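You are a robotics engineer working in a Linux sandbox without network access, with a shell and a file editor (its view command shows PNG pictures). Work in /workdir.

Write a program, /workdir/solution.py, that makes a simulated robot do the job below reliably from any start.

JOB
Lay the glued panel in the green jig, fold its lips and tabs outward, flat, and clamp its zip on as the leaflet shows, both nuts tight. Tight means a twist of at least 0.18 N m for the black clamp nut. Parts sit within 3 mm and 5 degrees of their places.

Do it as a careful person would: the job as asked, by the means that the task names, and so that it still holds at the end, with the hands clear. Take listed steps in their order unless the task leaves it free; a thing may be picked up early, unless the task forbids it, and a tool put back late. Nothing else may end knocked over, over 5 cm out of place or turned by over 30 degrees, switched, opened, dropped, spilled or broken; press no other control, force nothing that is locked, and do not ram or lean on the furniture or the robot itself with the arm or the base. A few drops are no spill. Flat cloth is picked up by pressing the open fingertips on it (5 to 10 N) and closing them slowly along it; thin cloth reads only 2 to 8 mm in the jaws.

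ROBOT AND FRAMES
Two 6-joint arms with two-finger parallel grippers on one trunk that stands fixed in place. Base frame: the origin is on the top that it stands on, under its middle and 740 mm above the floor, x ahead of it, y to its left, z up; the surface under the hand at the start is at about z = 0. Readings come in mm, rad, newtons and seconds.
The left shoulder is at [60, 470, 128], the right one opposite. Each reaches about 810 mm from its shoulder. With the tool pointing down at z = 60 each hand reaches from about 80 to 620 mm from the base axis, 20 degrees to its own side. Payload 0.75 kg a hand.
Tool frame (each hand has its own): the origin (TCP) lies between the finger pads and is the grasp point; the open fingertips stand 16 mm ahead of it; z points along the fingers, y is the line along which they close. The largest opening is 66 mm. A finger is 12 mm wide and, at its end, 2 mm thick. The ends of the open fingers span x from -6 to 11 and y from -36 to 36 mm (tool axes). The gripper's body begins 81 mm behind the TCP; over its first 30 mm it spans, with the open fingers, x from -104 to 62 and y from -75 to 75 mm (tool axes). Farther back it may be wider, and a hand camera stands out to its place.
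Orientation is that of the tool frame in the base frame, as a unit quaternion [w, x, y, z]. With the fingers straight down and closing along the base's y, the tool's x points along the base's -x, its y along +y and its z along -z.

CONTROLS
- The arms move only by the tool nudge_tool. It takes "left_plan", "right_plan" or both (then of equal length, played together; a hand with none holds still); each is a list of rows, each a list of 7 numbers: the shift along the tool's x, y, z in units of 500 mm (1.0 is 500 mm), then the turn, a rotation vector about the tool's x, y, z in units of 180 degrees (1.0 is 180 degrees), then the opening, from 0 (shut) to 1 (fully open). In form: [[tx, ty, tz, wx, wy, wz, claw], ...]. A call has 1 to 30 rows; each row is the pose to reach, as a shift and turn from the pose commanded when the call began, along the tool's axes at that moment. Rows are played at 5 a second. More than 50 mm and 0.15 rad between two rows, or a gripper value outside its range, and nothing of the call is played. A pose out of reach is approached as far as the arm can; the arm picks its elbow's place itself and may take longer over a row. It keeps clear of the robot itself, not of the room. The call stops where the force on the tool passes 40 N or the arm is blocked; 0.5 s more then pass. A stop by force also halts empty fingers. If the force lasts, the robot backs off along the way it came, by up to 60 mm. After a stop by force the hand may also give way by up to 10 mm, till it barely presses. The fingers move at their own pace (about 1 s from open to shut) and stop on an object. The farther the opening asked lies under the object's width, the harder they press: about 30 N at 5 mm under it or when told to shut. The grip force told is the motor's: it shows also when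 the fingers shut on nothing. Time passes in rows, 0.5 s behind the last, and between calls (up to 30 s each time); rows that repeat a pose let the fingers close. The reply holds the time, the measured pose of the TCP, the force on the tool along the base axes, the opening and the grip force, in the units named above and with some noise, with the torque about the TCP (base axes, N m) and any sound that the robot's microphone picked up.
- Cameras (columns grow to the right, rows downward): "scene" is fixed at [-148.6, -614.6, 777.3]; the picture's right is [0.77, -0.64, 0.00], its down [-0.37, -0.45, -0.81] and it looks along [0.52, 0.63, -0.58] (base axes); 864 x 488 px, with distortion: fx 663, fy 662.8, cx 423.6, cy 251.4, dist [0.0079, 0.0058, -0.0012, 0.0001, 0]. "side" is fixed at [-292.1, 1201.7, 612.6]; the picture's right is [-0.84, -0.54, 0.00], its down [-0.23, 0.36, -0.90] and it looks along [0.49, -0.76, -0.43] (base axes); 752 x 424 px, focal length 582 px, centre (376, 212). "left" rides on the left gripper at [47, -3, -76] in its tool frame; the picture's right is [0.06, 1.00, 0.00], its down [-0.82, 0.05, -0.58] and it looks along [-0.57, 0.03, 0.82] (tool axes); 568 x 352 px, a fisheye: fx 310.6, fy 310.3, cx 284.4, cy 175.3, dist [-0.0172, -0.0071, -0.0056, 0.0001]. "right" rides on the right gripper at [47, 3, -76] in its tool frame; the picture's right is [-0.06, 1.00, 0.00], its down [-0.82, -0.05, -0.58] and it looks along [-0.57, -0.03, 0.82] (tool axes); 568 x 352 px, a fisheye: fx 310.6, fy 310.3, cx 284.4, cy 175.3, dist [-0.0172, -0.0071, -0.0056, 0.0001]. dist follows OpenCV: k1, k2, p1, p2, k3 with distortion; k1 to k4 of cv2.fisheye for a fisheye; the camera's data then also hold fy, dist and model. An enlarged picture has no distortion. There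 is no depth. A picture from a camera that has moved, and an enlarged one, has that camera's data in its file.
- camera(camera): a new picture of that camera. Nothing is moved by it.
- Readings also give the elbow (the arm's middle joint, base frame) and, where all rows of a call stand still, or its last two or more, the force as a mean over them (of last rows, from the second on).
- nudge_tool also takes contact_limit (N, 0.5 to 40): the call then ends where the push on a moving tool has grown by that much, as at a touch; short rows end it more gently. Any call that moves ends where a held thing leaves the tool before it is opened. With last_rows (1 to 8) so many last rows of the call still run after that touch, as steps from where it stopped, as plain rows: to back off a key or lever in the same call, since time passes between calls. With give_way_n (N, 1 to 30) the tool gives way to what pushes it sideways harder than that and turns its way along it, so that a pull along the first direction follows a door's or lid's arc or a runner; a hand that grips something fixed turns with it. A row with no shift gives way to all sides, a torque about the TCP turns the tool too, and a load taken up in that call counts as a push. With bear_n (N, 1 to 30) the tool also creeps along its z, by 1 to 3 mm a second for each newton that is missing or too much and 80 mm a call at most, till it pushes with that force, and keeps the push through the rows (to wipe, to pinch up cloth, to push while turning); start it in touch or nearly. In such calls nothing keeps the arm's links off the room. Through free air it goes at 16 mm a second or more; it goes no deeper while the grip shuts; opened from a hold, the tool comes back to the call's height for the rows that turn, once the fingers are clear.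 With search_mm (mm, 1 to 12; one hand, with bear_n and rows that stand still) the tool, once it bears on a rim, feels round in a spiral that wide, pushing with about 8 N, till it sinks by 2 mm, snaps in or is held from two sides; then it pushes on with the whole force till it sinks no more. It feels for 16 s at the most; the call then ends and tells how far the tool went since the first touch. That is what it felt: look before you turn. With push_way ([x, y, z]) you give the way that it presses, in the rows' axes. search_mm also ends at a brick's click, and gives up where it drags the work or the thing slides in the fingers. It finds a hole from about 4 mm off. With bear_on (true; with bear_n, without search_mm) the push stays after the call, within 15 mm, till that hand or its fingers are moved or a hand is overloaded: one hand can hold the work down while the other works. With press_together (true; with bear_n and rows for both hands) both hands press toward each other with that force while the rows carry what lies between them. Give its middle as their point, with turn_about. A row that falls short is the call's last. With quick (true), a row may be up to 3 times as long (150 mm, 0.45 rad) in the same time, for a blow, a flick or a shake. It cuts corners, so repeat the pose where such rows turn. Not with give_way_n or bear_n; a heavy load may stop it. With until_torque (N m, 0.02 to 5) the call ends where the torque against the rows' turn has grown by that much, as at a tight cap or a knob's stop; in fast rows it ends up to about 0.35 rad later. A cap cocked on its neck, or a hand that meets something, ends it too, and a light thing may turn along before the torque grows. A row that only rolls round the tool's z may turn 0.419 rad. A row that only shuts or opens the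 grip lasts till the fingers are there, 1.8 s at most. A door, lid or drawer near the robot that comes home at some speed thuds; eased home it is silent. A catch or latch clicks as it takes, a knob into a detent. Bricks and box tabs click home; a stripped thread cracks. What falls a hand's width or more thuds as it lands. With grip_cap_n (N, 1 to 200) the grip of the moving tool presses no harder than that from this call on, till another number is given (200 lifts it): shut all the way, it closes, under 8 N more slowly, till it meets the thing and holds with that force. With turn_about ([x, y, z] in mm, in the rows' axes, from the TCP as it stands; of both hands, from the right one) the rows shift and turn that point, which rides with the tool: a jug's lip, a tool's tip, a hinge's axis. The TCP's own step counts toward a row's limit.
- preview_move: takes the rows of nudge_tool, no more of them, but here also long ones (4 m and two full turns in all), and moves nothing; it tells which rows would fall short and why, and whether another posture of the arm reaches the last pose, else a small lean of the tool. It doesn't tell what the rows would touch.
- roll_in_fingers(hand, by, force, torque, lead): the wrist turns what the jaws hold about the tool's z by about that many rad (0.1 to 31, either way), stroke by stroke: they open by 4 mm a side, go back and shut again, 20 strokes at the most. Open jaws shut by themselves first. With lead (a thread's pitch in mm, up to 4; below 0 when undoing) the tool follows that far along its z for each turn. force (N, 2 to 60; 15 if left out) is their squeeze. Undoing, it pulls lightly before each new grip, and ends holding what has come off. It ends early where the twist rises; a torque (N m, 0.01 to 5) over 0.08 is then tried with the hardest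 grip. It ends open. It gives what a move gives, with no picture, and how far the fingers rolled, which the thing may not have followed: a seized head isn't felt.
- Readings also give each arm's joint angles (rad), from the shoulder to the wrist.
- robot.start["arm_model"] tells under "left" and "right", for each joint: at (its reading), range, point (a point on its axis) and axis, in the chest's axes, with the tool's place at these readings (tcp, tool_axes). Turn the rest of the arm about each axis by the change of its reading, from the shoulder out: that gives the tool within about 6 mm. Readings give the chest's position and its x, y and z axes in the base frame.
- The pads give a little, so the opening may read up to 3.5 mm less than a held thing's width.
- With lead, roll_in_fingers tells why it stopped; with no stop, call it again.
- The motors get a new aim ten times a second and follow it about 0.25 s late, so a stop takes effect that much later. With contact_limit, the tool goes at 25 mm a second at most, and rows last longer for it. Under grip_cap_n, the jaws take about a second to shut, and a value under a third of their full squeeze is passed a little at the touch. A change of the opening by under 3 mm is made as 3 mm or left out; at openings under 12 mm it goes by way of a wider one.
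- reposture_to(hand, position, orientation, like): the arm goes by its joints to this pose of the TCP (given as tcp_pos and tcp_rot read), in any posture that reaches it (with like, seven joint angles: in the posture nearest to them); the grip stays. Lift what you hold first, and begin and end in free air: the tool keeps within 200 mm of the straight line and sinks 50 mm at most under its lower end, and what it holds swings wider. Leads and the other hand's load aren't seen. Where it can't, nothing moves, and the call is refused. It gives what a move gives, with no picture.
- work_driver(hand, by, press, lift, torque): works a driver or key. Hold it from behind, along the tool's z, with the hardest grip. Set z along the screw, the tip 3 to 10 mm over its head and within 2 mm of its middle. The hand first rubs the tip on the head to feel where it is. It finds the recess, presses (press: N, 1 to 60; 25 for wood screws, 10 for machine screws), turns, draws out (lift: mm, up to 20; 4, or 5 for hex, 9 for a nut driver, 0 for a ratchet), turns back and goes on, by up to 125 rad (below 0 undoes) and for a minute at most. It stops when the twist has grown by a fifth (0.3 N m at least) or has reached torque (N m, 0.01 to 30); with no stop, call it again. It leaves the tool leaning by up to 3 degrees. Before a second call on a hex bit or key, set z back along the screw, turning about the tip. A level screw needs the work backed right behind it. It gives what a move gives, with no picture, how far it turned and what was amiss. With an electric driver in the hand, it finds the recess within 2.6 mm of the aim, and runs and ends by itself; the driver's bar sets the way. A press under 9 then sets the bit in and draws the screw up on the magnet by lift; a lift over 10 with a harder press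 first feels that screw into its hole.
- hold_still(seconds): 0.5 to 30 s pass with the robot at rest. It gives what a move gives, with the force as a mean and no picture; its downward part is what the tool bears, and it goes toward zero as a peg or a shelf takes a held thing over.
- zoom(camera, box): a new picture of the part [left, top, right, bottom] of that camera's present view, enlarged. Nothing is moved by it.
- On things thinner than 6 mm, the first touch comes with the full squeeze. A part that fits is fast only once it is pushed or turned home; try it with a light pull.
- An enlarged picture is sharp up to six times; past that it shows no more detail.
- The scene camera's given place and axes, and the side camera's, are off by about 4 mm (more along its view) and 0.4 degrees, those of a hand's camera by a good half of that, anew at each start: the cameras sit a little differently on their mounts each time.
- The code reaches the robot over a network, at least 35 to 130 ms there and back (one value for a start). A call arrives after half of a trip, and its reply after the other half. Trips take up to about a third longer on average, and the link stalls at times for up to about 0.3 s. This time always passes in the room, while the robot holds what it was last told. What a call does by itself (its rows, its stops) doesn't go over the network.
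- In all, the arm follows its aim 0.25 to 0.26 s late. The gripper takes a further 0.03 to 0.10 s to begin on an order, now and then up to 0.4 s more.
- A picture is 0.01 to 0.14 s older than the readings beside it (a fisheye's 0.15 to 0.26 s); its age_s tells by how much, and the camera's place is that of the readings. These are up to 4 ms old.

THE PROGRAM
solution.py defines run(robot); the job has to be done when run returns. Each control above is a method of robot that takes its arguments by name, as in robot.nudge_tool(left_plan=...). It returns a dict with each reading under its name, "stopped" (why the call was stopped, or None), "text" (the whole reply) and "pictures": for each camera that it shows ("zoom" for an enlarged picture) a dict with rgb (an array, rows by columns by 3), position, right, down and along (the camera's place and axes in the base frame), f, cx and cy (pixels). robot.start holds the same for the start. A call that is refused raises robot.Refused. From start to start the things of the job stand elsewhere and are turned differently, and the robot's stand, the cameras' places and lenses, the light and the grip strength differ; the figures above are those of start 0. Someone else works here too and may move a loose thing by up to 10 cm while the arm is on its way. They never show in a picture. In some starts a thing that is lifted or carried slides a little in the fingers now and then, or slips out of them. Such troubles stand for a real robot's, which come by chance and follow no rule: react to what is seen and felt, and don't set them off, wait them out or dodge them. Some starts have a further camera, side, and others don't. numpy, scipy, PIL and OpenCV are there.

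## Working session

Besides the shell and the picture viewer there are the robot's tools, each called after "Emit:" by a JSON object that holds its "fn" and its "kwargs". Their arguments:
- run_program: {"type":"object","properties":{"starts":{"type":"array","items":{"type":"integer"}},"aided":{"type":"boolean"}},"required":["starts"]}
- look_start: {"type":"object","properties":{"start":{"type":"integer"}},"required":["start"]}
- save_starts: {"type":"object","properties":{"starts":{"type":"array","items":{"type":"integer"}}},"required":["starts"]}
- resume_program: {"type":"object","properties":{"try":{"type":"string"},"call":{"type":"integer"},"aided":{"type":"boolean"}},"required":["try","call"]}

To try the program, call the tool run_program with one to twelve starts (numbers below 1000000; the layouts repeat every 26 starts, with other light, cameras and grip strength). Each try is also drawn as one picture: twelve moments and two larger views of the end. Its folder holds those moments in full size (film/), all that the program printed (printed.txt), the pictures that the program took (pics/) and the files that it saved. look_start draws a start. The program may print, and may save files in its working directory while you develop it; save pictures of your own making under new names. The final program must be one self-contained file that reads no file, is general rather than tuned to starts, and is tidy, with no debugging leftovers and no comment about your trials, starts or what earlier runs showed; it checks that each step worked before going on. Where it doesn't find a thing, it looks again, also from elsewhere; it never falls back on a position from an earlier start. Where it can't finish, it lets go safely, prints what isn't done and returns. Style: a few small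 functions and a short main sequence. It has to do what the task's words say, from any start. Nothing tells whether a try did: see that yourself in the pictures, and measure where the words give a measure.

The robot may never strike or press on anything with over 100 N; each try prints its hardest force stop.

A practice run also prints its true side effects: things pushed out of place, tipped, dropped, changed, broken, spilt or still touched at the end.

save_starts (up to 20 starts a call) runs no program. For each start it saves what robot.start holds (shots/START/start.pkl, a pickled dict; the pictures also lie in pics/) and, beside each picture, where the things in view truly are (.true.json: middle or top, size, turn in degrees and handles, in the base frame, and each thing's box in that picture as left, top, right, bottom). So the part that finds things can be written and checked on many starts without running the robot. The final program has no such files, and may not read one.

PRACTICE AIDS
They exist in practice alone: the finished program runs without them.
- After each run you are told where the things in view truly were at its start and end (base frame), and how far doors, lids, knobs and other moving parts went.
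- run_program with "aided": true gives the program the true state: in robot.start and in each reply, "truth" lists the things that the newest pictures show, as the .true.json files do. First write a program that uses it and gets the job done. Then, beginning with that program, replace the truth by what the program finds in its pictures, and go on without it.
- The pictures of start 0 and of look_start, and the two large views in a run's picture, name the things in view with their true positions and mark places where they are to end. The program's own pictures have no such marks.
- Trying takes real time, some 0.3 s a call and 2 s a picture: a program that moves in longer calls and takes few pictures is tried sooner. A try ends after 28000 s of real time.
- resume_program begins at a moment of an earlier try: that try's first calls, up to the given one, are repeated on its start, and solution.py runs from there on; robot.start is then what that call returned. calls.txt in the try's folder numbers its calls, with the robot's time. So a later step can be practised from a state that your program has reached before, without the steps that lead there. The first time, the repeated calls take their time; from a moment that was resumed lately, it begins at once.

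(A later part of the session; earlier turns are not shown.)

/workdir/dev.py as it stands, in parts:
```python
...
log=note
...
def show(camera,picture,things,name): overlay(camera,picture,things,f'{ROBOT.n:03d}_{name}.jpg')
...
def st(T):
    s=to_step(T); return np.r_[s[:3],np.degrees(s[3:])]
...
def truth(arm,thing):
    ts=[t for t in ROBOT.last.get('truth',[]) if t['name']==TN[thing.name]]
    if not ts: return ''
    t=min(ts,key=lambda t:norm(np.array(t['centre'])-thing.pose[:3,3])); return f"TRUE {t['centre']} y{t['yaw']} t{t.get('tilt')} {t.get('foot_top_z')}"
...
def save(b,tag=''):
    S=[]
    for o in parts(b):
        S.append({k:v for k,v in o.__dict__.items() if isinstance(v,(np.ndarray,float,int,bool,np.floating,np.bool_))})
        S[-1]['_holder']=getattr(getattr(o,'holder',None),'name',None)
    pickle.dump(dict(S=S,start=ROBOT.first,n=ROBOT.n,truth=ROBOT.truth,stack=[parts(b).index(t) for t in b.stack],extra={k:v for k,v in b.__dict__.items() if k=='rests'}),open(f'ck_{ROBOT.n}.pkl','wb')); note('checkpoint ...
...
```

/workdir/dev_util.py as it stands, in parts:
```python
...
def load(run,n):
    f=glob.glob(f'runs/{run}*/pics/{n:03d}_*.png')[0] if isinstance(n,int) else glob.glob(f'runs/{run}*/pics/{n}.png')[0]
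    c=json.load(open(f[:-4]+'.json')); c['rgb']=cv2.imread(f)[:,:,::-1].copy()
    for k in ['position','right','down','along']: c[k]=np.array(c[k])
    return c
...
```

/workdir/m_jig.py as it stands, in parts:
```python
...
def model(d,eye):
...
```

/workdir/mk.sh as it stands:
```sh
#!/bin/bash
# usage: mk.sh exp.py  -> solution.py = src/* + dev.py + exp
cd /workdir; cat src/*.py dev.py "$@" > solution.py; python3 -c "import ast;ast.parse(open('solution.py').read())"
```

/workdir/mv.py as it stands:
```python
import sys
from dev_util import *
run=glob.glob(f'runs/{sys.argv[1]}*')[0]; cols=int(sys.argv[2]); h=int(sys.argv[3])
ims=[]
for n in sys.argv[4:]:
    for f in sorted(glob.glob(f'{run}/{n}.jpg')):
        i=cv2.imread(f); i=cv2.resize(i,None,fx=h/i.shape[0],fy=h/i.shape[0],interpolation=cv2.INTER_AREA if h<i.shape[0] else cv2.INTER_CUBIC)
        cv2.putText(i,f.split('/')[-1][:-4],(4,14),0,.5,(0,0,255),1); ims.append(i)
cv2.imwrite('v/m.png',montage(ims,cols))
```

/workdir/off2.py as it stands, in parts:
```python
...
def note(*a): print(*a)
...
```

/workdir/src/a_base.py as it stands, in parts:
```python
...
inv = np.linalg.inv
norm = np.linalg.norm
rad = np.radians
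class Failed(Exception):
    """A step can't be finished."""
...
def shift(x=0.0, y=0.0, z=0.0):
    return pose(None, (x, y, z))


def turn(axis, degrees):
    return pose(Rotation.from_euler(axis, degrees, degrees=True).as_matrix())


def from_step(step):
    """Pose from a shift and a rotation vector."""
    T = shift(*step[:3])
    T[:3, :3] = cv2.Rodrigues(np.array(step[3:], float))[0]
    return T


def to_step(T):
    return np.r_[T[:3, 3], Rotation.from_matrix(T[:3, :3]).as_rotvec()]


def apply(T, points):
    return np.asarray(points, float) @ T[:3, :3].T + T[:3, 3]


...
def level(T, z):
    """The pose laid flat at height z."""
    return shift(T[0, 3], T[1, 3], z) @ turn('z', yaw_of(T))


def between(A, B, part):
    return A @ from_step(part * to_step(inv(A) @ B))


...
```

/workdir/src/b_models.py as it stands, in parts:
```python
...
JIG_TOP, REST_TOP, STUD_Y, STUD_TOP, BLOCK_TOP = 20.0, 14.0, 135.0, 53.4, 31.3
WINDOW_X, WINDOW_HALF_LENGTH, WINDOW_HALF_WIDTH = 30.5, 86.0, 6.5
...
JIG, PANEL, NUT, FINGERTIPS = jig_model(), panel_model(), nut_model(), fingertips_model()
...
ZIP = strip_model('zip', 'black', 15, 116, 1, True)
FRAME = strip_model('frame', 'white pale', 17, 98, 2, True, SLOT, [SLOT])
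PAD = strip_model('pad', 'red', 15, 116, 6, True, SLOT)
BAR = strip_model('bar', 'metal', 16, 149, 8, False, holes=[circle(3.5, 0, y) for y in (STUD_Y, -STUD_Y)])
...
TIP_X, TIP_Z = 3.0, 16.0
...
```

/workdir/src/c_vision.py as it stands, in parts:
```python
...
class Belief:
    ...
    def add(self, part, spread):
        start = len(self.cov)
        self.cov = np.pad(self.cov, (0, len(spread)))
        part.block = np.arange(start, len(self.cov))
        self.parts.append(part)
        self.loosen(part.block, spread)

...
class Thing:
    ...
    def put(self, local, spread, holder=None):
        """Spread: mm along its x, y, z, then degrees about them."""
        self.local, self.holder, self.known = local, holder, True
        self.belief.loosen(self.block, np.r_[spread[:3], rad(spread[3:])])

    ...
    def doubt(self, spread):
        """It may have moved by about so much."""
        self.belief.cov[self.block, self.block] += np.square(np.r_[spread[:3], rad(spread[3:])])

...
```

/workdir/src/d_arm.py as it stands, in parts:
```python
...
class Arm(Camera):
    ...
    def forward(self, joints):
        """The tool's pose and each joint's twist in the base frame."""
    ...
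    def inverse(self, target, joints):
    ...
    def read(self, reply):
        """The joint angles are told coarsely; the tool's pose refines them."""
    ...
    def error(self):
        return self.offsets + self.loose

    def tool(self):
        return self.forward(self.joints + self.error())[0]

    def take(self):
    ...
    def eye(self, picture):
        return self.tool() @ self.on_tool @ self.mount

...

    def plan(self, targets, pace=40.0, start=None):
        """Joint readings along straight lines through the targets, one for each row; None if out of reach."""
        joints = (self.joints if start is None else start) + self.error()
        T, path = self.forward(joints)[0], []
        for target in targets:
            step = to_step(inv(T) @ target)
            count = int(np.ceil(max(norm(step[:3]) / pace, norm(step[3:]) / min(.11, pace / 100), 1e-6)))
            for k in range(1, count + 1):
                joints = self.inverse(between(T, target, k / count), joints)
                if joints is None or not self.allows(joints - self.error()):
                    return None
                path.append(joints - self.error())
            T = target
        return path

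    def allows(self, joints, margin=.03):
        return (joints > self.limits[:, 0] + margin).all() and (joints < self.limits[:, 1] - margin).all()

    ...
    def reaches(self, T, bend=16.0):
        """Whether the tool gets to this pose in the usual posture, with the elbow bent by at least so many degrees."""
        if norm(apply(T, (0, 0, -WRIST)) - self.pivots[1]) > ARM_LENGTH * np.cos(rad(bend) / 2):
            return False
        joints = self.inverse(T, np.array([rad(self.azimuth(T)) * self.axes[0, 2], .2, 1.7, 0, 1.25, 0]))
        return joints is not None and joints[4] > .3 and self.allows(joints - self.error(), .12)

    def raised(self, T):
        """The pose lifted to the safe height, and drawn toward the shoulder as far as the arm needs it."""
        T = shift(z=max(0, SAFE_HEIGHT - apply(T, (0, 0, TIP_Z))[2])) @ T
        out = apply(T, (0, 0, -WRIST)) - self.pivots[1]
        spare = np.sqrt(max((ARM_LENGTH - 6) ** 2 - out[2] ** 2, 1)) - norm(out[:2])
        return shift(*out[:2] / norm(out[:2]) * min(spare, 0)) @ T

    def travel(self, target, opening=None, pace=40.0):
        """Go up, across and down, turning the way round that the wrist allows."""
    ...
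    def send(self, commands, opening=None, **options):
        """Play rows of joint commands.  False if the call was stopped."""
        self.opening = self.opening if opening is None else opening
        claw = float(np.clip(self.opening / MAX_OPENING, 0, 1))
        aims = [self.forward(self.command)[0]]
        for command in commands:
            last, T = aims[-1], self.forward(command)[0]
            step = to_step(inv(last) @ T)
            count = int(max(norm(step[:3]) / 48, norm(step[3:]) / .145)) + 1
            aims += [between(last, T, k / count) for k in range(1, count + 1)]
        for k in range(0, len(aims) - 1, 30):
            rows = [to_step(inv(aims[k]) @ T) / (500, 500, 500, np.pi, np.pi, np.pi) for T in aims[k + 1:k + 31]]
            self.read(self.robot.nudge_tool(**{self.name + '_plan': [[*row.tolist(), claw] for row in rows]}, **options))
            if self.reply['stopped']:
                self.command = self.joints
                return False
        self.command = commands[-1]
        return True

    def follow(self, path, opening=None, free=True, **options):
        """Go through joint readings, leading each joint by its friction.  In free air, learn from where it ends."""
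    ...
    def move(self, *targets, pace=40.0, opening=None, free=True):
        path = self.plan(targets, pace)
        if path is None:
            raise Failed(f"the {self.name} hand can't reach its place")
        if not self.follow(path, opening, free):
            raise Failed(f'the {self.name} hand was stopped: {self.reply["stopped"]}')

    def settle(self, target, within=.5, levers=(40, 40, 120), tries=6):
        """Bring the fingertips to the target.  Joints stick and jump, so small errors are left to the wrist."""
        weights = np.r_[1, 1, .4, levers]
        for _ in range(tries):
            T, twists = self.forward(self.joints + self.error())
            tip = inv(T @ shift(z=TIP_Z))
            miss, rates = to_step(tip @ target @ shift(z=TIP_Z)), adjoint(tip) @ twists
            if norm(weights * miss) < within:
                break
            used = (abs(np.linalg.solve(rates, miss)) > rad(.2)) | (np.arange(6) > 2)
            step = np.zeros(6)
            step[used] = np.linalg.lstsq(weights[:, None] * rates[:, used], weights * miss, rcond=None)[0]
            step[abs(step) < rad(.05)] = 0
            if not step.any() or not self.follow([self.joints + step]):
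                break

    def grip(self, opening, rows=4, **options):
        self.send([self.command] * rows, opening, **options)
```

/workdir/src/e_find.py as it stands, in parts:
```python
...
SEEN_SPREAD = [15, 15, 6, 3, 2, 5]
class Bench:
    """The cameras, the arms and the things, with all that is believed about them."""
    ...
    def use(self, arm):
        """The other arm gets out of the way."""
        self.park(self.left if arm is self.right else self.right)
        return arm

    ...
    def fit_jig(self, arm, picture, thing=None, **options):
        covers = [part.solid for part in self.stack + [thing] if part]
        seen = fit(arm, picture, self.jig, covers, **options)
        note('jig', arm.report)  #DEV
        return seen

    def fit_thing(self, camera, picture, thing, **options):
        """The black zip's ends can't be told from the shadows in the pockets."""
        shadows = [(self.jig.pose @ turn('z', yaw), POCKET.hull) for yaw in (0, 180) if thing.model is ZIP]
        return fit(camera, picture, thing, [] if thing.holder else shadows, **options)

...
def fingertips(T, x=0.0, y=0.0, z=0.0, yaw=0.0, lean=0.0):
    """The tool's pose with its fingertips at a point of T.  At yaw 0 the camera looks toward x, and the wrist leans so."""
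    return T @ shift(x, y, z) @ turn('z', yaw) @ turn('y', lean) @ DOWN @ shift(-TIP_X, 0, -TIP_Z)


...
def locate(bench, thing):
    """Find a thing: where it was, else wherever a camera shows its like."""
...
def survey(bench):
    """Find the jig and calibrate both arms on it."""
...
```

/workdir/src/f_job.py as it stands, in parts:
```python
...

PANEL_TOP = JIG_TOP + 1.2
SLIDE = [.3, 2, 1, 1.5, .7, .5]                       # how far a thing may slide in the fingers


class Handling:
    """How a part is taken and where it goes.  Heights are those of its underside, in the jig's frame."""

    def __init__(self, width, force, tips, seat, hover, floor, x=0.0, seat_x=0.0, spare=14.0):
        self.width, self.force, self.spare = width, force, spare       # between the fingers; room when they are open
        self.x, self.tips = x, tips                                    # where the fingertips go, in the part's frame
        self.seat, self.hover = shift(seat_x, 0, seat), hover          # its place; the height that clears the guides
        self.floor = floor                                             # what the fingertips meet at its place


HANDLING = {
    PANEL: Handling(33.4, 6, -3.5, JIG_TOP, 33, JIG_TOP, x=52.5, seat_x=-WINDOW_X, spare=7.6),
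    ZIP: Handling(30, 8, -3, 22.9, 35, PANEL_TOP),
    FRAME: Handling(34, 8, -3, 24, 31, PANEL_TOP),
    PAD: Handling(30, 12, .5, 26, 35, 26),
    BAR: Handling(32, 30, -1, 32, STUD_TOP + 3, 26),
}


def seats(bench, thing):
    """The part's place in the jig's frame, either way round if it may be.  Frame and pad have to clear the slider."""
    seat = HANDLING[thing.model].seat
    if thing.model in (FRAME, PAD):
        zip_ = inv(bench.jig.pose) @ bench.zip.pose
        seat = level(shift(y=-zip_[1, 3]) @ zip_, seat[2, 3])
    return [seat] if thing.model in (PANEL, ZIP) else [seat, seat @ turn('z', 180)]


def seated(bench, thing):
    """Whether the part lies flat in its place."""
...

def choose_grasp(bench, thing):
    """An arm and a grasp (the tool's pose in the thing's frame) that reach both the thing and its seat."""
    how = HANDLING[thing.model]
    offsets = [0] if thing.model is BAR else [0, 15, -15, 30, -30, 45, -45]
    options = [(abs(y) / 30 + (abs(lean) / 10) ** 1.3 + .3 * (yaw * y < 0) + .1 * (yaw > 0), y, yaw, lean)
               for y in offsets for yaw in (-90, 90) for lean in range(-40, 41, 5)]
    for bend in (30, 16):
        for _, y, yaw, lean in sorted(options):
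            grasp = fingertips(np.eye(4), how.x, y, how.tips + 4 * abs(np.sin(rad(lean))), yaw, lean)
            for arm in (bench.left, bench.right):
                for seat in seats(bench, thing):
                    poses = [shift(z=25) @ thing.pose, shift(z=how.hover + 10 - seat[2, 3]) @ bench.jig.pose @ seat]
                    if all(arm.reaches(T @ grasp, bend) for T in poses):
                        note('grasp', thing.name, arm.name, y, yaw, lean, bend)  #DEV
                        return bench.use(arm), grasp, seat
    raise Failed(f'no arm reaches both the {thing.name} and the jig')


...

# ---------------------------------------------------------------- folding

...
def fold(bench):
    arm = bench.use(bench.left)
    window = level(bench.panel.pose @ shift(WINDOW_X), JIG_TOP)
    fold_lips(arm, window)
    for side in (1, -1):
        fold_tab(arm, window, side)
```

```bash
cd /workdir && python3 - <<'EOF'
import re
p='src/d_arm.py'; s=open(p).read()
s=s.replace("""            if self.reply['stopped']:
                self.command = self.joints
                return False
""","""            if self.reply['stopped']:
                here = self.forward(self.joints)[0]
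                options = [self.joints] if 'measured' in self.reply['stopped'] else [self.command, *commands]
                self.command = min(options, key=lambda command: norm((self.forward(command)[0] - here)[:3, 3]))
                return False
""")
s=s.replace("""    def settle(self""","""    def touch(self, target, pace=1.5):
        \"\"\"Go slowly to the target, or till the hand meets something.\"\"\"
        path = self.plan([target], pace)
        if path is None:
            raise Failed(f"the {self.name} hand can't reach its place")
        self.follow(path + path[-1:], free=False, contact_limit=7)

    def settle(self""")
s=s.replace("""    def grip(self, opening, rows=4, **options):
        self.send([self.command] * rows, opening, **options)
""","""    def grip(self, opening, rows=4, **options):
        self.send([self.command] * rows, opening, **options)

    def holds(self, width):
        return self.opening == 0 and abs(self.width - width + 1) < 3.5
""")
open(p,'w').write(s)
EOF
sed -n 1,30p src/d_arm.py >/dev/null; python3 - <<'EOF'
import pickle,glob
seen=set()
for f in glob.glob('/workdir/runs/03[1-8]*/rec.pkl'):
    for k,kw,r in pickle.load(open(f,'rb'))['calls']:
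        if r.get('stopped'): 
            import re; seen.add(re.sub(r'\d+','N',r['stopped']))
print(*seen,sep='\n')
EOF
```

```text
stopped in row N (right hand): the force on the tool passed its limit at N N (the readings are from after the stop); the commanded pose is now the measured one
stopped in row N (left hand): the held thing left the tool; the commanded pose is now the measured one
stopped in row N (right hand): the held thing left the tool; the commanded pose is now the measured one
stopped in row N (right hand): the force on the tool changed by as much as was asked; the commanded pose now lies on the row's line, as far along as the tool got
stopped in row N (left hand): the force on the tool changed by as much as was asked; the commanded pose now lies on the row's line, as far along as the tool got
```

```bash
cd /workdir && python3 - <<'EOF'
p='src/d_arm.py'; s=open(p).read()
a=s.index("    def touch(self"); c=s.index("    def settle(self")
s=s[:a]+'''    def touch(self, target, pace=1.5):
        """Go slowly to the target, or till the hand meets something.  The joints' friction can feel like a touch."""
        for _ in range(3):
            before = self.tool()
            path = self.route([target], pace)
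            self.follow(path + path[-1:], free=False, contact_limit=7)
            if not self.reply['stopped'] or min(norm((self.tool() - T)[:3, 3]) for T in (before, target)) < 2:
                break

'''+s[c:]
a=s.index("    def plan(self"); c=s.index("    def allows(self")
s=s[:a]+'''    def route(self, targets, pace):
        """Joint readings along straight lines through the targets, one for each row."""
        joints = self.joints + self.error()
        T, path = self.forward(joints)[0], []
        for target in targets:
            step = to_step(inv(T) @ target)
            count = int(np.ceil(max(norm(step[:3]) / pace, norm(step[3:]) / min(.11, pace / 100), 1e-6)))
            for k in range(1, count + 1):
                joints = self.inverse(between(T, target, k / count), joints)
                if joints is None or not self.allows(joints - self.error()):
                    raise Failed(f"the {self.name} hand can't reach its place")
                path.append(joints - self.error())
            T = target
        return path

'''+s[c:]
s=s.replace('''        path = self.plan(targets, pace)
        if path is None:
            raise Failed(f"the {self.name} hand can't reach its place")
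        if not self.follow(path, opening, free):''','''        if not self.follow(self.route(targets, pace), opening, free):''')
open(p,'w').write(s)

p='src/f_job.py'; s=open(p).read()
a=s.index("PANEL_TOP ="); c=s.index("def seats(")
s=s[:a]+'''PANEL_TOP = JIG_TOP + 1.2
SLIDE = [.3, 2, 2.5, 2.5, .7, .5]                     # how far a thing may slide in the fingers


class Handling:
    """How a part is taken and where it goes.  Heights are those of its underside, in the jig's frame."""

    def __init__(self, width, force, depth, seat, hover, floor, x=0.0, seat_x=0.0, spare=14.0):
        self.width, self.force, self.spare = width, force, spare       # between the fingers; room when they are open
        self.x, self.depth = x, depth                                  # where the fingertips go, in the part's frame
        self.seat, self.hover = shift(seat_x, 0, seat), hover          # its place; the height that clears the guides
        self.floor = floor                                             # what the fingertips meet at its place


HANDLING = {
    PANEL: Handling(33.4, 6, 6, JIG_TOP, 35, JIG_TOP, x=52.5, seat_x=-WINDOW_X, spare=7.6),
    ZIP: Handling(30, 8, 6.5, 22.9, 36, PANEL_TOP),
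    FRAME: Handling(34, 8, 5, 24, 32, PANEL_TOP),
    PAD: Handling(30, 12, 2, 26, 36, 26),
    BAR: Handling(32, 30, 5, 32, STUD_TOP + 4, 26),
}


'''+s[c:]
a=s.index("def choose_grasp("); c=s.index("# ---------------------------------------------------------------- folding")
s=s[:a]+'''def tips_of(tool):
    """The height of the lowest corner of the fingertips."""
    return apply(tool, [(TIP_X + x, 0, TIP_Z) for x in (-4, 4)])[:, 2].min()


def choose_grasp(bench, thing):
    """An arm and a grasp (the tool's pose in the thing's frame) that reach both the thing and its seat."""
    how = HANDLING[thing.model]
    offsets = [0] if thing.model is BAR else [0, 15, -15, 30, -30, 45, -45]
    options = [(abs(y) / 30 + (abs(lean) / 10) ** 1.3 + .3 * (yaw * y < 0) + .1 * (yaw > 0), y, yaw, lean)
               for y in offsets for yaw in (-90, 90) for lean in range(-40, 36, 5)]
    for bend in (30, 16):
        for _, y, yaw, lean in sorted(options):
            grasp = fingertips(np.eye(4), how.x, y, 0, yaw, lean)
            grasp = shift(z=-how.depth - tips_of(grasp)) @ grasp
            for arm in (bench.left, bench.right):
                for seat in seats(bench, thing):
                    poses = [shift(z=25) @ thing.pose, shift(z=how.hover + 10 - seat[2, 3]) @ bench.jig.pose @ seat]
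                    if all(arm.reaches(T @ grasp, bend) for T in poses):
                        note('grasp', thing.name, arm.name, y, yaw, lean, bend)  #DEV
                        return bench.use(arm), grasp, seat
    raise Failed(f'no arm reaches both the {thing.name} and the jig')


def pick(bench, arm, thing, grasp, how):
    def above(height):
        return shift(z=height) @ thing.pose @ grasp

    arm.travel(above(34), how.width + how.spare)
    thing.doubt([1, 1, .1, .05, .05, .3])
    picture = arm.take()
    seen = bench.fit_thing(arm, picture, thing, widest=22)
    note('pregrasp', arm.report, st(thing.local))  #DEV
    show(arm, picture, [thing], 'pregrasp_' + thing.name)  #DEV
    if not seen:
        raise Failed(f'the {thing.name} is no longer where it was')
    ready = how.depth + thing.model.height + 7
    arm.move(above(ready), pace=10)
    arm.settle(above(ready), within=.8)
    arm.touch(above(0), pace=2)
    note('down', st(inv(above(0)) @ arm.tool()), arm.force, 'tips', tips_of(inv(thing.pose) @ arm.tool()))  #DEV
    if tips_of(inv(thing.pose) @ arm.tool()) > thing.model.height + 1:
        raise Failed(f"the fingers don't get down to the {thing.name}")
    arm.grip(0, 8, grip_cap_n=how.force)
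    note('grip', arm.width, arm.reply[arm.name + '_grip_force'], truth(arm, thing))  #DEV
    if not arm.holds(how.width):
        raise Failed(f'the fingers missed the {thing.name}')
    miss = to_step(inv(thing.pose @ grasp) @ arm.tool())
    thing.put(inv(grasp @ from_step(miss * (1, 0, 1, 0, 1, 0))), [.8, 1, 1, .5, .7, .5], arm)
    arm.move(shift(z=20) @ arm.tool(), pace=5)
    note('lifted', arm.width, truth(arm, thing))  #DEV


def look_in_hand(bench, arm, thing, how):
    """Measure the held thing and the jig under it."""
    if not arm.holds(how.width):
        raise Failed(f'the {thing.name} has slipped out')
    thing.doubt(SLIDE)
    picture = arm.take()
    bench.fit_jig(arm, picture, thing, widest=8)
    seen = bench.fit_thing(arm, picture, thing, widest=22)
    note('in hand', seen, arm.report, st(thing.local), 'in jig', st(inv(bench.jig.pose) @ thing.pose), truth(arm, thing))  #DEV
    show(arm, picture, [bench.jig, thing], 'inhand_' + thing.name)  #DEV


def place(bench, arm, thing, seat, how):
    def at(z, y=0.0, tilt=0.0):
        return bench.jig.pose @ shift(0, y, z) @ turn('x', tilt) @ shift(z=-seat[2, 3]) @ seat @ inv(thing.local)

    arm.travel(at(how.hover + 10), pace=30)
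    look_in_hand(bench, arm, thing, how)
    arm.move(at(how.hover), pace=5)
    for _ in range(3):
        arm.settle(at(how.hover))
        aim = at(how.hover)
        look_in_hand(bench, arm, thing, how)
        if norm((aim - at(how.hover))[:2, 3]) < .7:
            break
    low = max(seat[2, 3], how.floor - tips_of(inv(thing.local)))
    if thing.model in (ZIP, PAD):
        # One end dips into its pocket and is pushed up to the wall; then the other end has room.
        side = -np.sign((inv(bench.jig.pose) @ arm.tool())[1, 0])
        dipped = 27 + 116 * np.sin(rad(3))
        arm.move(at(how.hover, -4 * side), at(dipped, -4 * side, -3 * side), pace=3)
        note('dipped', st(inv(bench.jig.pose) @ thing.pose), arm.force, truth(arm, thing))  #DEV
        arm.move(at(dipped, 2.5 * side, -3 * side), at(low + 2, 2 * side), pace=2, free=False)
        note('pushed', st(inv(bench.jig.pose) @ thing.pose), arm.force, truth(arm, thing))  #DEV
        arm.touch(at(low - 2, .5 * side))
    else:
        arm.touch(at(low - 2))
    note('lowered', st(inv(bench.jig.pose) @ thing.pose), arm.force, truth(arm, thing))  #DEV
    arm.grip(how.width + 6, 5)
    note('released', truth(arm, thing))  #DEV
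    thing.put(bench.jig.pose @ seat, SEEN_SPREAD)
    arm.move(shift(z=25) @ arm.tool(), pace=8)


def lay(bench, thing):
    """Bring a part to its seat in the jig, and see that it lies there."""
    how = HANDLING[thing.model]
    for _ in range(6):
        locate(bench, thing)
        if seated(bench, thing):
            bench.stack.append(thing)
            return
        arm, grasp, seat = choose_grasp(bench, thing)
        try:
            pick(bench, arm, thing, grasp, how)
            place(bench, arm, thing, seat, how)
        except Failed as trouble:
            print('Trying again:', trouble)
            note('trouble', trouble, arm.width, truth(arm, thing))  #DEV
            let_go(arm, thing, how)
    raise Failed(f"the {thing.name} can't be brought to its place")


def let_go(arm, thing, how):
    """Put down what is still in the hand, and go up."""
    if thing.holder and arm.holds(how.width):
        arm.touch(shift(z=-tips_of(arm.tool())) @ arm.tool(), pace=3)
    if thing.holder:
        thing.put(level(thing.pose, REST_TOP), SEEN_SPREAD)
    arm.grip(max(arm.width + 6, arm.opening), 5)
    arm.move(arm.raised(arm.tool()), pace=10)


'''+s[c:]
open(p,'w').write(s)
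EOF
cat > e3.py <<'EOF'
def main(robot):
    b=Bench(robot); survey(b); save(b,'survey')
    lay(b,b.panel); save(b,'panel')
    fold(b); save(b,'fold')
    for t in (b.zip,b.frame,b.pad,b.bar):
        lay(b,t); save(b,t.name)
EOF
./mk.sh e3.py
```

```text
(no output)
```

Emit:
{"fn": "run_program", "kwargs": {"starts": [1,3], "aided": true}}

```text
start 1: the program crashed; ended at 587 s after 296 calls; force stops 0; side effects: none; picture: runs/039_start1/film.png
truly, at the start (base frame, mm): glued purse panel middle [335.0, 416.0, 15.0], turned -88.0 degrees; black zip middle [317.0, -147.0, 17.0], turned 34.0 degrees; white stiffener frame middle [354.0, -202.0, 15.0], turned 34.0 degrees; red press pad middle [439.0, 149.0, 17.0], turned -91.0 degrees; press bar middle [503.0, 148.0, 18.0], turned -91.0 degrees; black clamp nut middle [133.0, 341.0, 8.0], turned 90.0 degrees; black clamp nut middle [582.0, 373.0, 8.0], turned -56.0 degrees; letter e type middle [388.0, -467.0, 20.0], turned -90.0 degrees; letter r type middle [388.0, -511.0, 20.0], turned 90.0 degrees; letter t type middle [442.0, -489.0, 20.0], turned -90.0 degrees; letter m type middle [442.0, -533.0, 20.0], turned -90.0 degrees; slotted plate middle [370.0, -365.0, 17.0], turned 0.0 degrees; type board middle [415.0, -555.0, 5.0], turned -90.0 degrees; plate rest middle [370.0, -365.0, 7.0], turned -90.0 degrees; leaflet middle [609.0, -555.0, 133.0], turned -90.0 degrees; lower window lip middle [359.0, 416.0, 19.0], turned to 68.0 degrees (shut 0.0, open 110.0)
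truly, at the end (base frame, mm): glued purse panel middle [304.0, 115.0, 21.0], turned -90.0 degrees; black zip middle [336.0, 114.0, 25.0], turned -90.0 degrees; white stiffener frame middle [336.0, 114.0, 24.0], turned -90.0 degrees; red press pad middle [335.0, 116.0, 28.0], turned -90.0 degrees; press bar middle [336.0, 114.0, 36.0], turned -90.0 degrees; black clamp nut middle [133.0, 341.0, 8.0], turned 90.0 degrees; black clamp nut middle [582.0, 373.0, 8.0], turned -56.0 degrees; upper window lip middle [343.0, 115.0, 22.0], turned to -0.0 degrees (shut 0.0, open 110.0); lower window lip middle [327.0, 115.0, 22.0], turned to -0.0 degrees (shut 0.0, open 110.0); bar rest middle [466.0, 148.0, 7.0], turned -91.0 degrees; letter e type middle [388.0, -467.0, 20.0], turned -90.0 degrees; letter r type middle [388.0, -511.0, 20.0], turned 90.0 degrees; slotted plate middle [370.0, -365.0, 17.0], turned 0.0 degrees; letter t type middle [442.0, -489.0, 20.0], turned -90.0 degrees; plate rest middle [370.0, -365.0, 7.0], turned -90.0 degrees; letter m type middle [442.0, -533.0, 20.0], turned -90.0 degrees
truly, parts that move: lower window lip turns from 0 (shut) to 110 (open) degrees: 68 at the start, -0 to 68 on the way, -0 at the end; upper window lip turns from 0 (shut) to 110 (open) degrees: 68 at the start, -0 to 68 on the way, -0 at the end; second end tab turns from 0 (shut) to 110 (open) degrees: 68 at the start, -0 to 68 on the way, -0 at the end; first end tab turns from 0 (shut) to 110 (open) degrees: 68 at the start, -0 to 68 on the way, -0 at the end
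Trying again: the fingers don't get down to the bar
Trying again: the fingers don't get down to the bar
Trying again: the fingers don't get down to the bar
Trying again: the fingers don't get down to the bar
Trying again: the fingers don't get down to the bar
Traceback (most recent call last):
  File "solution.py", line 1174, in run
    try: main(robot)
         ~~~~^^^^^^^
  File "solution.py", line 1204, in main
    lay(b,t); save(b,t.name)
    ~~~^^^^^
  File "solution.py", line 1087, in lay
    raise Failed(f"the {thing.name} can't be brought to its place")
<run_path>.Failed: the bar can't be brought to its place

start 3: the program crashed; ended at 579 s after 290 calls; force stops 0; side effects: none; picture: runs/039_start3/film.png
truly, at the start (base frame, mm): glued purse panel middle [320.0, 402.0, 15.0], turned -91.0 degrees; black zip middle [223.0, -78.0, 17.0], turned -23.0 degrees; white stiffener frame middle [197.0, -139.0, 15.0], turned -23.0 degrees; red press pad middle [428.0, 98.0, 17.0], turned -91.0 degrees; press bar middle [492.0, 97.0, 18.0], turned -91.0 degrees; black clamp nut middle [426.0, 416.0, 8.0], turned 67.0 degrees; black clamp nut middle [444.0, 296.0, 8.0], turned 142.0 degrees; letter e type middle [388.0, -467.0, 20.0], turned -90.0 degrees; letter r type middle [388.0, -511.0, 20.0], turned 90.0 degrees; letter t type middle [442.0, -489.0, 20.0], turned -90.0 degrees; letter m type middle [442.0, -533.0, 20.0], turned -90.0 degrees; slotted plate middle [370.0, -365.0, 17.0], turned 0.0 degrees; type board middle [415.0, -555.0, 5.0], turned -90.0 degrees; plate rest middle [370.0, -365.0, 7.0], turned -90.0 degrees; upper window lip middle [357.0, 401.0, 19.0], turned to 68.0 degrees (shut 0.0, open 110.0); lower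 window lip middle [344.0, 401.0, 19.0], turned to 68.0 degrees (shut 0.0, open 110.0)
truly, at the end (base frame, mm): glued purse panel middle [305.0, 114.0, 21.0], turned -90.0 degrees; black zip middle [336.0, 114.0, 25.0], turned -90.0 degrees; white stiffener frame middle [336.0, 116.0, 24.0], turned -90.0 degrees; red press pad middle [336.0, 116.0, 28.0], turned -90.0 degrees; press bar middle [492.0, 97.0, 18.0], turned -91.0 degrees; black clamp nut middle [426.0, 416.0, 8.0], turned 67.0 degrees; black clamp nut middle [444.0, 296.0, 8.0], turned 142.0 degrees; bar rest middle [460.0, 98.0, 7.0], turned -91.0 degrees; leaflet middle [634.0, 149.0, 133.0], turned -88.0 degrees; upper window lip middle [344.0, 114.0, 22.0], turned to -0.0 degrees (shut 0.0, open 110.0); lower window lip middle [327.0, 114.0, 22.0], turned to -0.0 degrees (shut 0.0, open 110.0); letter e type middle [388.0, -467.0, 20.0], turned -90.0 degrees; letter r type middle [388.0, -511.0, 20.0], turned 90.0 degrees; slotted plate middle [370.0, -365.0, 17.0], turned 0.0 degrees; letter t type middle [442.0, -489.0, 20.0], turned -90.0 degrees; plate rest middle [370.0, -365.0, 7.0], turned -90.0 degrees
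truly, parts that move: upper window lip turns from 0 (shut) to 110 (open) degrees: 68 at the start, -0 to 68 on the way, -0 at the end; lower window lip turns from 0 (shut) to 110 (open) degrees: 68 at the start, -0 to 68 on the way, -0 at the end; second end tab turns from 0 (shut) to 110 (open) degrees: 68 at the start, -0 to 68 on the way, -0 at the end; first end tab turns from 0 (shut) to 110 (open) degrees: 68 at the start, -0 to 68 on the way, -0 at the end
Trying again: the fingers don't get down to the zip
Trying again: the fingers don't get down to the zip
Trying again: the fingers don't get down to the zip
Trying again: the fingers don't get down to the bar
Trying again: the fingers don't get down to the bar
Trying again: the fingers don't get down to the bar
Trying again: the fingers don't get down to the bar
Trying again: the fingers don't get down to the bar
Trying again: the fingers don't get down to the bar
Traceback (most recent call last):
  File "solution.py", line 1174, in run
    try: main(robot)
         ~~~~^^^^^^^
  File "solution.py", line 1204, in main
    lay(b,t); save(b,t.name)
    ~~~^^^^^
  File "solution.py", line 1087, in lay
    raise Failed(f"the {thing.name} can't be brought to its place")
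<run_path>.Failed: the bar can't be brought to its place
```

```bash
cd /workdir && cat > lg.sh <<'EOF'
#!/bin/bash
# lg.sh run_start [pattern]
grep -hE "${2:-grasp |down|grip|lifted|in hand|trouble|lowered|released|seated|dipped|pushed|checkpoint|aslant}" /workdir/runs/$1*/log.txt | sed -E 's/ +/ /g; s/\[ /[/g; s/\.0([],])/\1/g' | cut -c1-${3:-200}
EOF
chmod +x lg.sh; ./lg.sh 039_start1; echo; ./lg.sh 039_start3 "grasp |down|trouble|lowered|seated"
```

```text
[23] checkpoint survey
[27] grasp panel left 0 -90 0 30
[29] pregrasp 2.6 62/64 e14/14 s0.04 [334.53 411.83 14.06 0.03 0.03 1.95]
[32] down [0.46 0.18 0.11 -0.18 -0.01 0.07] [2.1 -0.7 4.3] tips -6.1124304811391905
[33] grip 33.7 4.3 TRUE [334, 416, 15] y-88.0 t0 [14, 16]
[34] lifted 33.7 TRUE [335, 415, 36] y-88.0 t0 [34, 37]
[36] in hand True 0.1 30/41 e4/13 s-0.01 [2.44 -52.57 8.38 127.18 127.29 -0.32] in jig [-28.78 1.44 44.67 0.63 -0.48 0.01] TRUE [307, 116, 45] y-90.0 t1 [43, 48]
[40] in hand True 0.0 33/41 e5/13 s-0.01 [2.12 -52.62 8.34 127.26 127.28 -0.74] in jig [-29.62 0.43 35.09 0.3 -0.06 0.03] TRUE [306, 115, 36] y-90.0 t1 [34, 38]
[41] lowered [-30.35 0.78 27.79 0.18 0.08 -0.41] [-2.5 2.3 -1.9] TRUE [305, 116, 28] y-90.0 t1 [26, 30]
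[42] released TRUE [305, 115, 21] y-90.0 t0 [20, 21]
[47] aslant panel 0.3 89/89 e36/36 s-0.04 True
[47] seated? panel [-0.2 0.17 0.33 -0.02 -0.22 -0.17] TRUE [305, 115, 21] y-90.0 t0 [20, 21]
[47] checkpoint panel
[63] checkpoint fold
[67] grasp zip right -45 -90 10 30
[69] pregrasp 0.4 58/69 e12/12 s-0.07 [316.86 -151.02 13.93 0. 0.01 123.7 ]
[72] down [0.34 -1.82 0.59 0.13 0.2 0.2 ] [0.8 0.2 4.3] tips -7.015845057682672
[73] grip 29.6 7.5 TRUE [316, -147, 17] y35.0 t0 [14, 19]
[74] lifted 29.6 TRUE [318, -149, 35] y34.0 t0 [32, 38]
[76] in hand True 6.3 32/43 e11/12 s0.08 [48.59 0.67 11.76 123.63 123.63 7.91] in jig [-0.33 -1.49 50.28 2.58 0.38 0.18] TRUE [333, 114, 47] y-89.0 t1 [44, 51]
[84] in hand True 3.4 27/42 e12/12 s0.13 [51.2 1. 9.52 124.44 124.75 5.49] in jig [0.48 1.85 39.48 2. -0.05 -0.22] TRUE [334, 115, 36] y-90.0 t1 [33, 39]
[91] in hand True 1.7 27/43 e12/12 s0.05 [52.2 0.93 7.34 125.58 125.53 3.06] in jig [0.33 0.68 37.26 2.03 -0.28 0.17] TRUE [334, 113, 34] y-89.0 t0 [31, 37]
[92] dipped [0.32 4.13 39.05 3.31 -0.21 0.07] [-8.6 -17. -2.9] TRUE [334, 117, 36] y-90.0 t3 [30, 42]
[93] pushed [-2.6 1.25 35.08 0.62 -0.03 0.51] [-9.9 -16.5 -1.7] TRUE [330, 114, 34] y-88.0 t3 [29, 40]
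[94] lowered [-1.91 1.43 34.76 0.36 -0.11 0.17] [-6.2 -8.6 -0.6] TRUE [331, 114, 34] y-89.0 t3 [29, 39]
[95] released TRUE [331, 115, 30] y-89.0 t15 [22, 37]
[101] aslant zip 18.0 52/57 e0/0 s0.08 True
[101] seated? zip [-3.3 -2.69 -1.6 1.96 -0.38 1.34] TRUE [331, 115, 30] y-89.0 t15 [22, 37]
[101] grasp zip left 0 -90 0 30
[103] pregrasp 7.3 37/59 e0/0 s0.48 [331.36 108.38 22.04 1.73 0.26 1.21]
[109] down [0.12 -0.53 -4.77 0.12 0.27 0.25] [-2.4 1.2 0.8] tips -1.7315728627447768
[110] grip 29.6 6.7 TRUE [331, 115, 29] y-88.0 t3 [21, 37]
[111] lifted 29.6 TRUE [331, 113, 49] y-88.0 t4 [39, 58]
[113] in hand True 3.5 69/69 e12/12 s0.14 [3.45 0.12 11.85 -127.06 -125.46 1.2 ] in jig [0.83 0.37 49.35 1.68 0.28 0.54] TRUE [336, 116, 53] y-89.0 t2 [47, 59]
[117] in hand True 0.2 57/70 e12/12 s0.04 [3.85 0.11 11.41 -126.8 -125.23 0.75] in jig [-0.89 0.44 36.64 0.2 0.24 -0.01] TRUE [335, 116, 40] y-90.0 t1 [37, 43]
[118] dipped [0.64 2.42 34.31 2.71 -0.11 -0. ] [3.5 -3.4 -0.4] TRUE [337, 118, 37] y-90.0 t2 [30, 45]
[119] pushed [-0.38 -2.28 27.58 0.14 -0.1 -0.25] [8. -11.2 -3.3] TRUE [336, 114, 31] y-90.0 t1 [26, 36]
[120] lowered [-0.73 -2.12 25.99 -0.24 0.02 -0.32] [-1.2 1. 1.3] TRUE [336, 114, 29] y-90.0 t2 [22, 36]
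[121] released TRUE [336, 115, 25] y-90.0 t0 [23, 28]
[126] aslant zip 0.5 94/94 e0/0 s-0.08 True
[126] seated? zip [0.2 -2.51 -0.41 0. 1.09 -0.19] TRUE [336, 115, 25] y-90.0 t0 [23, 28]
[126] checkpoint zip
[130] grasp frame right 45 90 10 30
[132] pregrasp 1.1 107/107 e16/16 s0.02 [352.69 -207.55 13.99 0.01 0.01 -57.02]
[137] down [-0.61 0.45 0.63 0.01 0.1 0.03] [2.7 2.1 4.5] tips -5.723713748617305
[138] grip 33.7 7.1 TRUE [353, -203, 15] y34.0 t0 [14, 16]
[139] lifted 33.7 TRUE [353, -203, 33] y33.0 t0 [32, 34]
[141] in hand True 0.6 76/81 e16/16 s-0.00 [48.72 -0.38 18.88 -121.52 122.37 -10.86] in jig [-2.23 1.07 44.24 0.98 0.05 -179.52] TRUE [332, 116, 45] y-89.0 t1 [44, 46]
[149] in hand True 0.0 77/80 e16/16 s0.02 [48.65 -0.38 18.88 -121.57 122.43 -10.92] in jig [0.39 -1.08 30.17 -0.32 0.29 179.86] TRUE [335, 114, 31] y-90.0 t0 [29, 32]
[150] lowered [-0.65 -0.93 30.95 0.13 0.26 179.9 ] [-6.3 -11.7 -1.7] TRUE [334, 114, 31] y-90.0 t0 [30, 33]
[151] released TRUE [334, 114, 27] y-90.0 t1 [24, 30]
[157] aslant frame 4.9 165/214 e32/32 s-0.11 True
[157] seated? frame [-1.58 -1.16 1.62 1.35 3.07 0.16] TRUE [334, 114, 27] y-90.0 t1 [24, 30]
[157] grasp frame left 0 -90 0 30
[159] pregrasp 0.5 143/143 e16/16 s0.01 [334.63 110.47 25.66 1.34 2.7 -0.21]
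[163] down [-0.41 0.49 -1.5 -0.19 0.07 -0.1 ] [-2.5 4.3 -1.2] tips -3.4997405676967723
[164] grip 33.7 6.9 TRUE [336, 114, 24] y-90.0 t0 [24, 25]
[165] lifted 33.7 TRUE [338, 111, 41] y-90.0 t1 [39, 43]
[167] in hand True 1.9 116/129 e16/16 s0.00 [3.48 0.17 14.69 125.94 126.13 0.57] in jig [0.85 -2.02 38.63 -1.74 -1.5 0.11] TRUE [336, 112, 40] y-90.0 t3 [35, 44]
[175] in hand True 0.3 127/129 e16/16 s0.01 [3.48 0.18 14.69 125.66 125.86 0.04] in jig [0.37 -0.14 31.11 -0.06 -0.48 -0.23] TRUE [336, 114, 32] y-90.0 t1 [31, 33]
[176] lowered [0.27 -0.19 23.14 -0.18 -0.05 -0.28] [-3.1 4.6 -1. ] TRUE [336, 114, 24] y-90.0 t0 [23, 25]
[177] released TRUE [336, 114, 24] y-90.0 t0 [24, 25]
[182] aslant frame 8.4 164/214 e32/32 s-0.26 True
[182] seated? frame [-0.15 -1.13 -0.75 -0.06 3.67 0.01] TRUE [336, 114, 24] y-90.0 t0 [24, 25]
[182] checkpoint frame
[186] grasp pad left 0 -90 0 30
[188] pregrasp 0.6 80/80 e12/12 s-0.04 [439.56 145.03 14.02 -0.01 0.02 -1.03]
[196] down [-0.92 0.09 1.34 0.22 0.12 0.14] [-1.4 0.7 3.2] tips -3.342798484005609
[197] grip 28.9 10.0 TRUE [439, 149, 17] y-91.0 t0 [14, 20]
[198] lifted 28.9 TRUE [439, 149, 35] y-91.0 t0 [32, 38]
[200] in hand True 2.2 70/70 e12/12 s-0.23 [2.02 0.27 13.99 127.1 127.09 0.31] in jig [2.55 0.77 40.93 0.51 -0.72 -0.1 ] TRUE [337, 117, 46] y-90.0 t1 [41, 50]
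[208] in hand True 0.1 69/72 e12/12 s-0.05 [1.4 0.25 14.27 127.09 127.07 0.12] in jig [0.08 -0.6 37.36 0.13 -0.14 -0.2 ] TRUE [335, 117, 42] y-90.0 t1 [38, 46]
[209] dipped [0.41 3.92 33.19 3. -0.07 -0.09] [1.2 -2.1 -1.2] TRUE [335, 121, 38] y-90.0 t3 [29, 48]
[210] pushed [-0.57 -2.94 28.74 0.1 -0.06 -0.4 ] [7.9 -10.6 -2. ] TRUE [334, 114, 34] y-90.0 t0 [31, 37]
[211] lowered [-0.37 -1.77 27.19 -0.12 -0.17 -0.27] [7.6 -10. -1.3] TRUE [335, 115, 32] y-90.0 t0 [29, 36]
[212] released TRUE [335, 115, 28] y-90.0 t0 [25, 31]
[217] aslant pad 3.2 133/140 e23/24 s-0.17 True
[217] seated? pad [-0.72 0.44 -1.31 0.02 0.25 0.31] TRUE [335, 115, 28] y-90.0 t0 [25, 31]
[217] checkpoint pad
[221] grasp bar left 0 -90 0 30
[223] pregrasp 1.2 113/113 e20/20 s-0.12 [503.77 143.97 13.93 0.01 -0.02 -1.03]
[231] down [-0.36 0.28 -21.18 -0.07 -0.16 0.2 ] [-2.3 2.5 -1.8] tips 16.158279612067844
[231] trouble the fingers don't get down to the bar 45.9 TRUE [503, 148, 18] y-91.0 t0 [14, 22]
[235] grasp bar left 0 -90 0 30
[237] pregrasp 1.1 116/116 e20/20 s-0.07 [503.37 143.9 13.93 0.02 -0.04 -1.06]
[242] down [-0.67 -0.04 -20.73 0.01 0.14 0.05] [-4.3 2.8 -1. ] tips 15.72675412276573
[242] trouble the fingers don't get down to the bar 46.2 TRUE [503, 148, 18] y-91.0 t0 [14, 22]
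[246] grasp bar left 0 -90 0 30
[248] pregrasp 0.7 116/116 e20/20 s-0.10 [503.49 143.67 13.94 0.02 -0.02 -0.98]
[251] down [0.75 -0.02 -19.41 0.03 0.39 -0.19] [-9.3 7.1 -2.8] tips 14.404317888738571
[251] trouble the fingers don't get down to the bar 46.2 TRUE [503, 148, 18] y-91.0 t0 [14, 22]
[255] grasp bar left 0 -90 0 30
[257] pregrasp 0.5 115/116 e20/20 s-0.07 [503.34 143.81 13.94 0.02 -0.02 -0.99]
[260] down [-1.25 0.78 -20.6 -0.45 -0.21 -0.08] [-0.6 0. -0.1] tips 15.578595916967846
[260] trouble the fingers don't get down to the bar 45.9 TRUE [503, 148, 18] y-91.0 t0 [14, 22]
[264] grasp bar left 0 -90 0 30
[266] pregrasp 0.6 116/116 e20/20 s-0.04 [503.28 143.68 13.95 0.02 -0.02 -1.05]
[271] down [-0.03 0.07 -18.81 0.14 0.03 0.04] [-6.9 5.4 -1.6] tips 13.807344739685536
[271] trouble the fingers don't get down to the bar 46.2 TRUE [503, 148, 18] y-91.0 t0 [14, 22]
[275] grasp bar left 0 -90 0 30
[277] pregrasp 0.4 115/116 e20/20 s-0.08 [503.58 143.77 13.95 0.02 -0.01 -1.02]
[282] down [-0.04 -2.68 3.49 1.54 0.94 0.47] [-5.8 4.5 -0.3] tips -8.497036402243952
[283] grip 31.6 28.1 TRUE [501, 147, 18] y-91.0 t0 [14, 22]
[284] lifted 31.6 TRUE [499, 148, 29] y-91.0 t1 [23, 34]
[286] in hand True 0.4 48/81 e8/8 s-0.09 [2.53 -0.08 8.66 -127.41 -127.13 0. ] in jig [1.48 4.33 61.91 1.56 -0.71 0.16] TRUE [337, 119, 64] y-90.0 t2 [57, 71]
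[291] in hand True 0.4 59/80 e8/8 s-0.05 [2.67 0.11 10.08 127.06 126.94 0.76] in jig [-0.24 0.39 56.08 -0.65 0.2 -0.15] TRUE [335, 115, 60] y-90.0 t1 [54, 66]
[294] lowered [0.94 -0.46 32.48 0.15 -0.24 -0.22] [-1.4 2.5 -1.3] TRUE [336, 114, 36] y-90.0 t1 [32, 40]
[295] released TRUE [336, 114, 36] y-90.0 t0 [32, 40]

[27] grasp panel left 0 -90 0 30
[29] pregrasp 0.3 63/64 e14/14 s-0.02 [315.88 402.71 14. -0.01 -0.03 -0.9 ]
[31] down [0.1 0.01 0.26 0.01 -0.09 0.2 ] [2.9 0. 6. ] tips -6.268641369961978
[42] lowered [-31. 1.31 26.31 0.3 -0.07 0.14] [-2.5 2.3 -1.5] TRUE [304, 117, 27] y-90.0 t1 [25, 29]
[48] seated? panel [0.05 0.01 0.21 -0.04 -0.37 0.2 ] TRUE [305, 115, 21] y-90.0 t0 [20, 21]
[71] grasp zip left 0 -90 0 30
[74] pregrasp 0.3 86/86 e12/12 s-0.07 [219.99 -76.42 13.97 0.01 -0. 67.06]
[77] down [0.26 0.37 -16.27 -0.04 -0.05 0.01] [-6.4 20.1 -4. ] tips 9.764450900213163
[77] trouble the fingers don't get down to the zip 45.3 TRUE [223, -78, 17] y-23.0 t0 [14, 19]
[82] grasp zip left 0 -90 0 30
[85] pregrasp 0.6 88/88 e12/12 s-0.02 [219.31 -75.92 13.96 0.01 0. 66.97]
[89] down [-0.62 0.21 -13.02 -0.08 -0.01 -0.06] [-0.7 3.3 -0.2] tips 6.520758832288788
[89] trouble the fingers don't get down to the zip 45.0 TRUE [223, -78, 17] y-23.0 t0 [14, 19]
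[94] grasp zip left 0 -90 0 30
[97] pregrasp 0.4 87/87 e12/12 s-0.08 [219.62 -76.31 13.97 0.01 0.01 67.02]
[105] down [0.19 0.22 -17.26 -0.38 -0.31 0.02] [-6.4 20.7 -3.9] tips 10.718835236735739
[105] trouble the fingers don't get down to the zip 45.0 TRUE [223, -78, 17] y-23.0 t0 [14, 19]
[110] grasp zip left 0 -90 0 30
[113] pregrasp 0.1 85/85 e12/12 s-0.03 [220.34 -76.6 13.98 0. -0.01 67.12]
[121] down [3. 1.7 -5.76 -0.52 0.64 -0.15] [-4.5 14.7 -4.4] tips -0.746438966827423
[136] lowered [0.75 -0.83 22.85 0.21 0.05 0.06] [9.8 -10.5 0.7] TRUE [336, 114, 26] y-90.0 t1 [22, 30]
[142] seated? zip [0.52 -2.55 -0.98 0.08 0.58 0.05] TRUE [336, 114, 25] y-90.0 t0 [23, 28]
[146] grasp frame right -45 -90 10 30
[148] pregrasp 3.4 111/111 e16/16 s-0.11 [195.42 -137.61 14.09 -0.01 -0.02 67.03]
[150] down [-0.44 1.06 -0.13 -0.01 0. 0.15] [1.9 2.2 5. ] tips -4.944779925909414
[160] lowered [-0.65 -0.44 30.51 -0.07 -0.11 -0.04] [-8.7 -15.8 -3.2] TRUE [335, 115, 31] y-90.0 t1 [30, 33]
[167] seated? frame [-1.01 0.3 -0.8 0.09 2.63 -0.07] TRUE [335, 115, 24] y-90.0 t0 [24, 25]
[171] grasp pad left 0 -90 0 30
[173] pregrasp 1.0 85/85 e12/12 s0.00 [424.77 100.42 13.95 0. -0.01 -0.57]
[181] down [0.01 0.22 -1.22 -0.1 -0.21 0.2 ] [2.7 -3.2 4.8] tips -0.8012695320212249
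[199] lowered [0.03 -1.67 25.38 0.13 -0.04 0.16] [8.5 -12. -1.3] TRUE [335, 116, 30] y-90.0 t0 [27, 34]
[205] seated? pad [-0.41 1.18 -1.29 -0.07 0.38 0.07] TRUE [336, 116, 28] y-90.0 t0 [25, 31]
[209] grasp bar left 0 -90 0 30
[211] pregrasp 6.1 100/100 e20/20 s0.15 [489.14 98.09 14.07 -0. -0.05 -0.52]
[219] down [-1.81 -0.21 -20.61 -0.27 -0.17 0.21] [-8.1 5.8 -2.1] tips 15.588418441463318
[219] trouble the fingers don't get down to the bar 45.0 TRUE [492, 97, 18] y-91.0 t0 [14, 22]
[223] grasp bar left 0 -90 0 30
[225] pregrasp 1.4 117/117 e20/20 s-0.13 [488.98 99.02 13.91 -0. -0.02 -0.63]
[232] down [1.33 -2.25 -14.26 0.29 0.25 -0.13] [-7. 5.2 -2.8] tips 9.253026901542313
[232] trouble the fingers don't get down to the bar 45.3 TRUE [492, 97, 18] y-91.0 t0 [14, 22]
[236] grasp bar left 0 -90 0 30
[238] pregrasp 0.9 117/117 e20/20 s-0.04 [488.88 98.65 13.94 -0. -0.03 -0.64]
[246] down [-0.52 -0.23 -21.38 -0.15 0.07 -0.25] [-12.4 10.6 -2.7] tips 16.375788294550176
[246] trouble the fingers don't get down to the bar 45.3 TRUE [492, 97, 18] y-91.0 t0 [14, 22]
[250] grasp bar left 0 -90 0 30
[252] pregrasp 1.0 116/118 e20/20 s-0.04 [488.65 98.99 13.95 -0.01 -0.02 -0.6 ]
[258] down [-0. -1.16 -18.29 -0.12 0.06 -0.05] [-2.4 0.5 -0.7] tips 13.288783128337236
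[258] trouble the fingers don't get down to the bar 46.2 TRUE [492, 97, 18] y-91.0 t0 [14, 22]
[262] grasp bar left 0 -90 0 30
[264] pregrasp 0.8 118/118 e20/20 s0.01 [488.77 98.73 13.95 -0.01 -0.01 -0.64]
[272] down [-0.54 -0.38 -21.68 -0.06 -0.13 -0.01] [-3.7 3. -1.6] tips 16.6630014882927
[272] trouble the fingers don't get down to the bar 45.0 TRUE [492, 97, 18] y-91.0 t0 [14, 22]
[276] grasp bar left 0 -90 0 30
[278] pregrasp 0.9 117/117 e20/20 s-0.07 [488.78 98.76 13.96 0.01 -0.02 -0.57]
[288] down [2.14 -2.84 -15.17 0.74 0.6 0.01] [-14.5 11.9 -3. ] tips 10.157086816763403
[288] trouble the fingers don't get down to the bar 45.0 TRUE [492, 97, 18] y-91.0 t0 [14, 22]
```

```bash
cd /workdir && python3 mv.py 039_start1 2 560 '069_*' '076_*' '084_*' '091_*' '113_*' '141_*'
```

```text
(no output)
```

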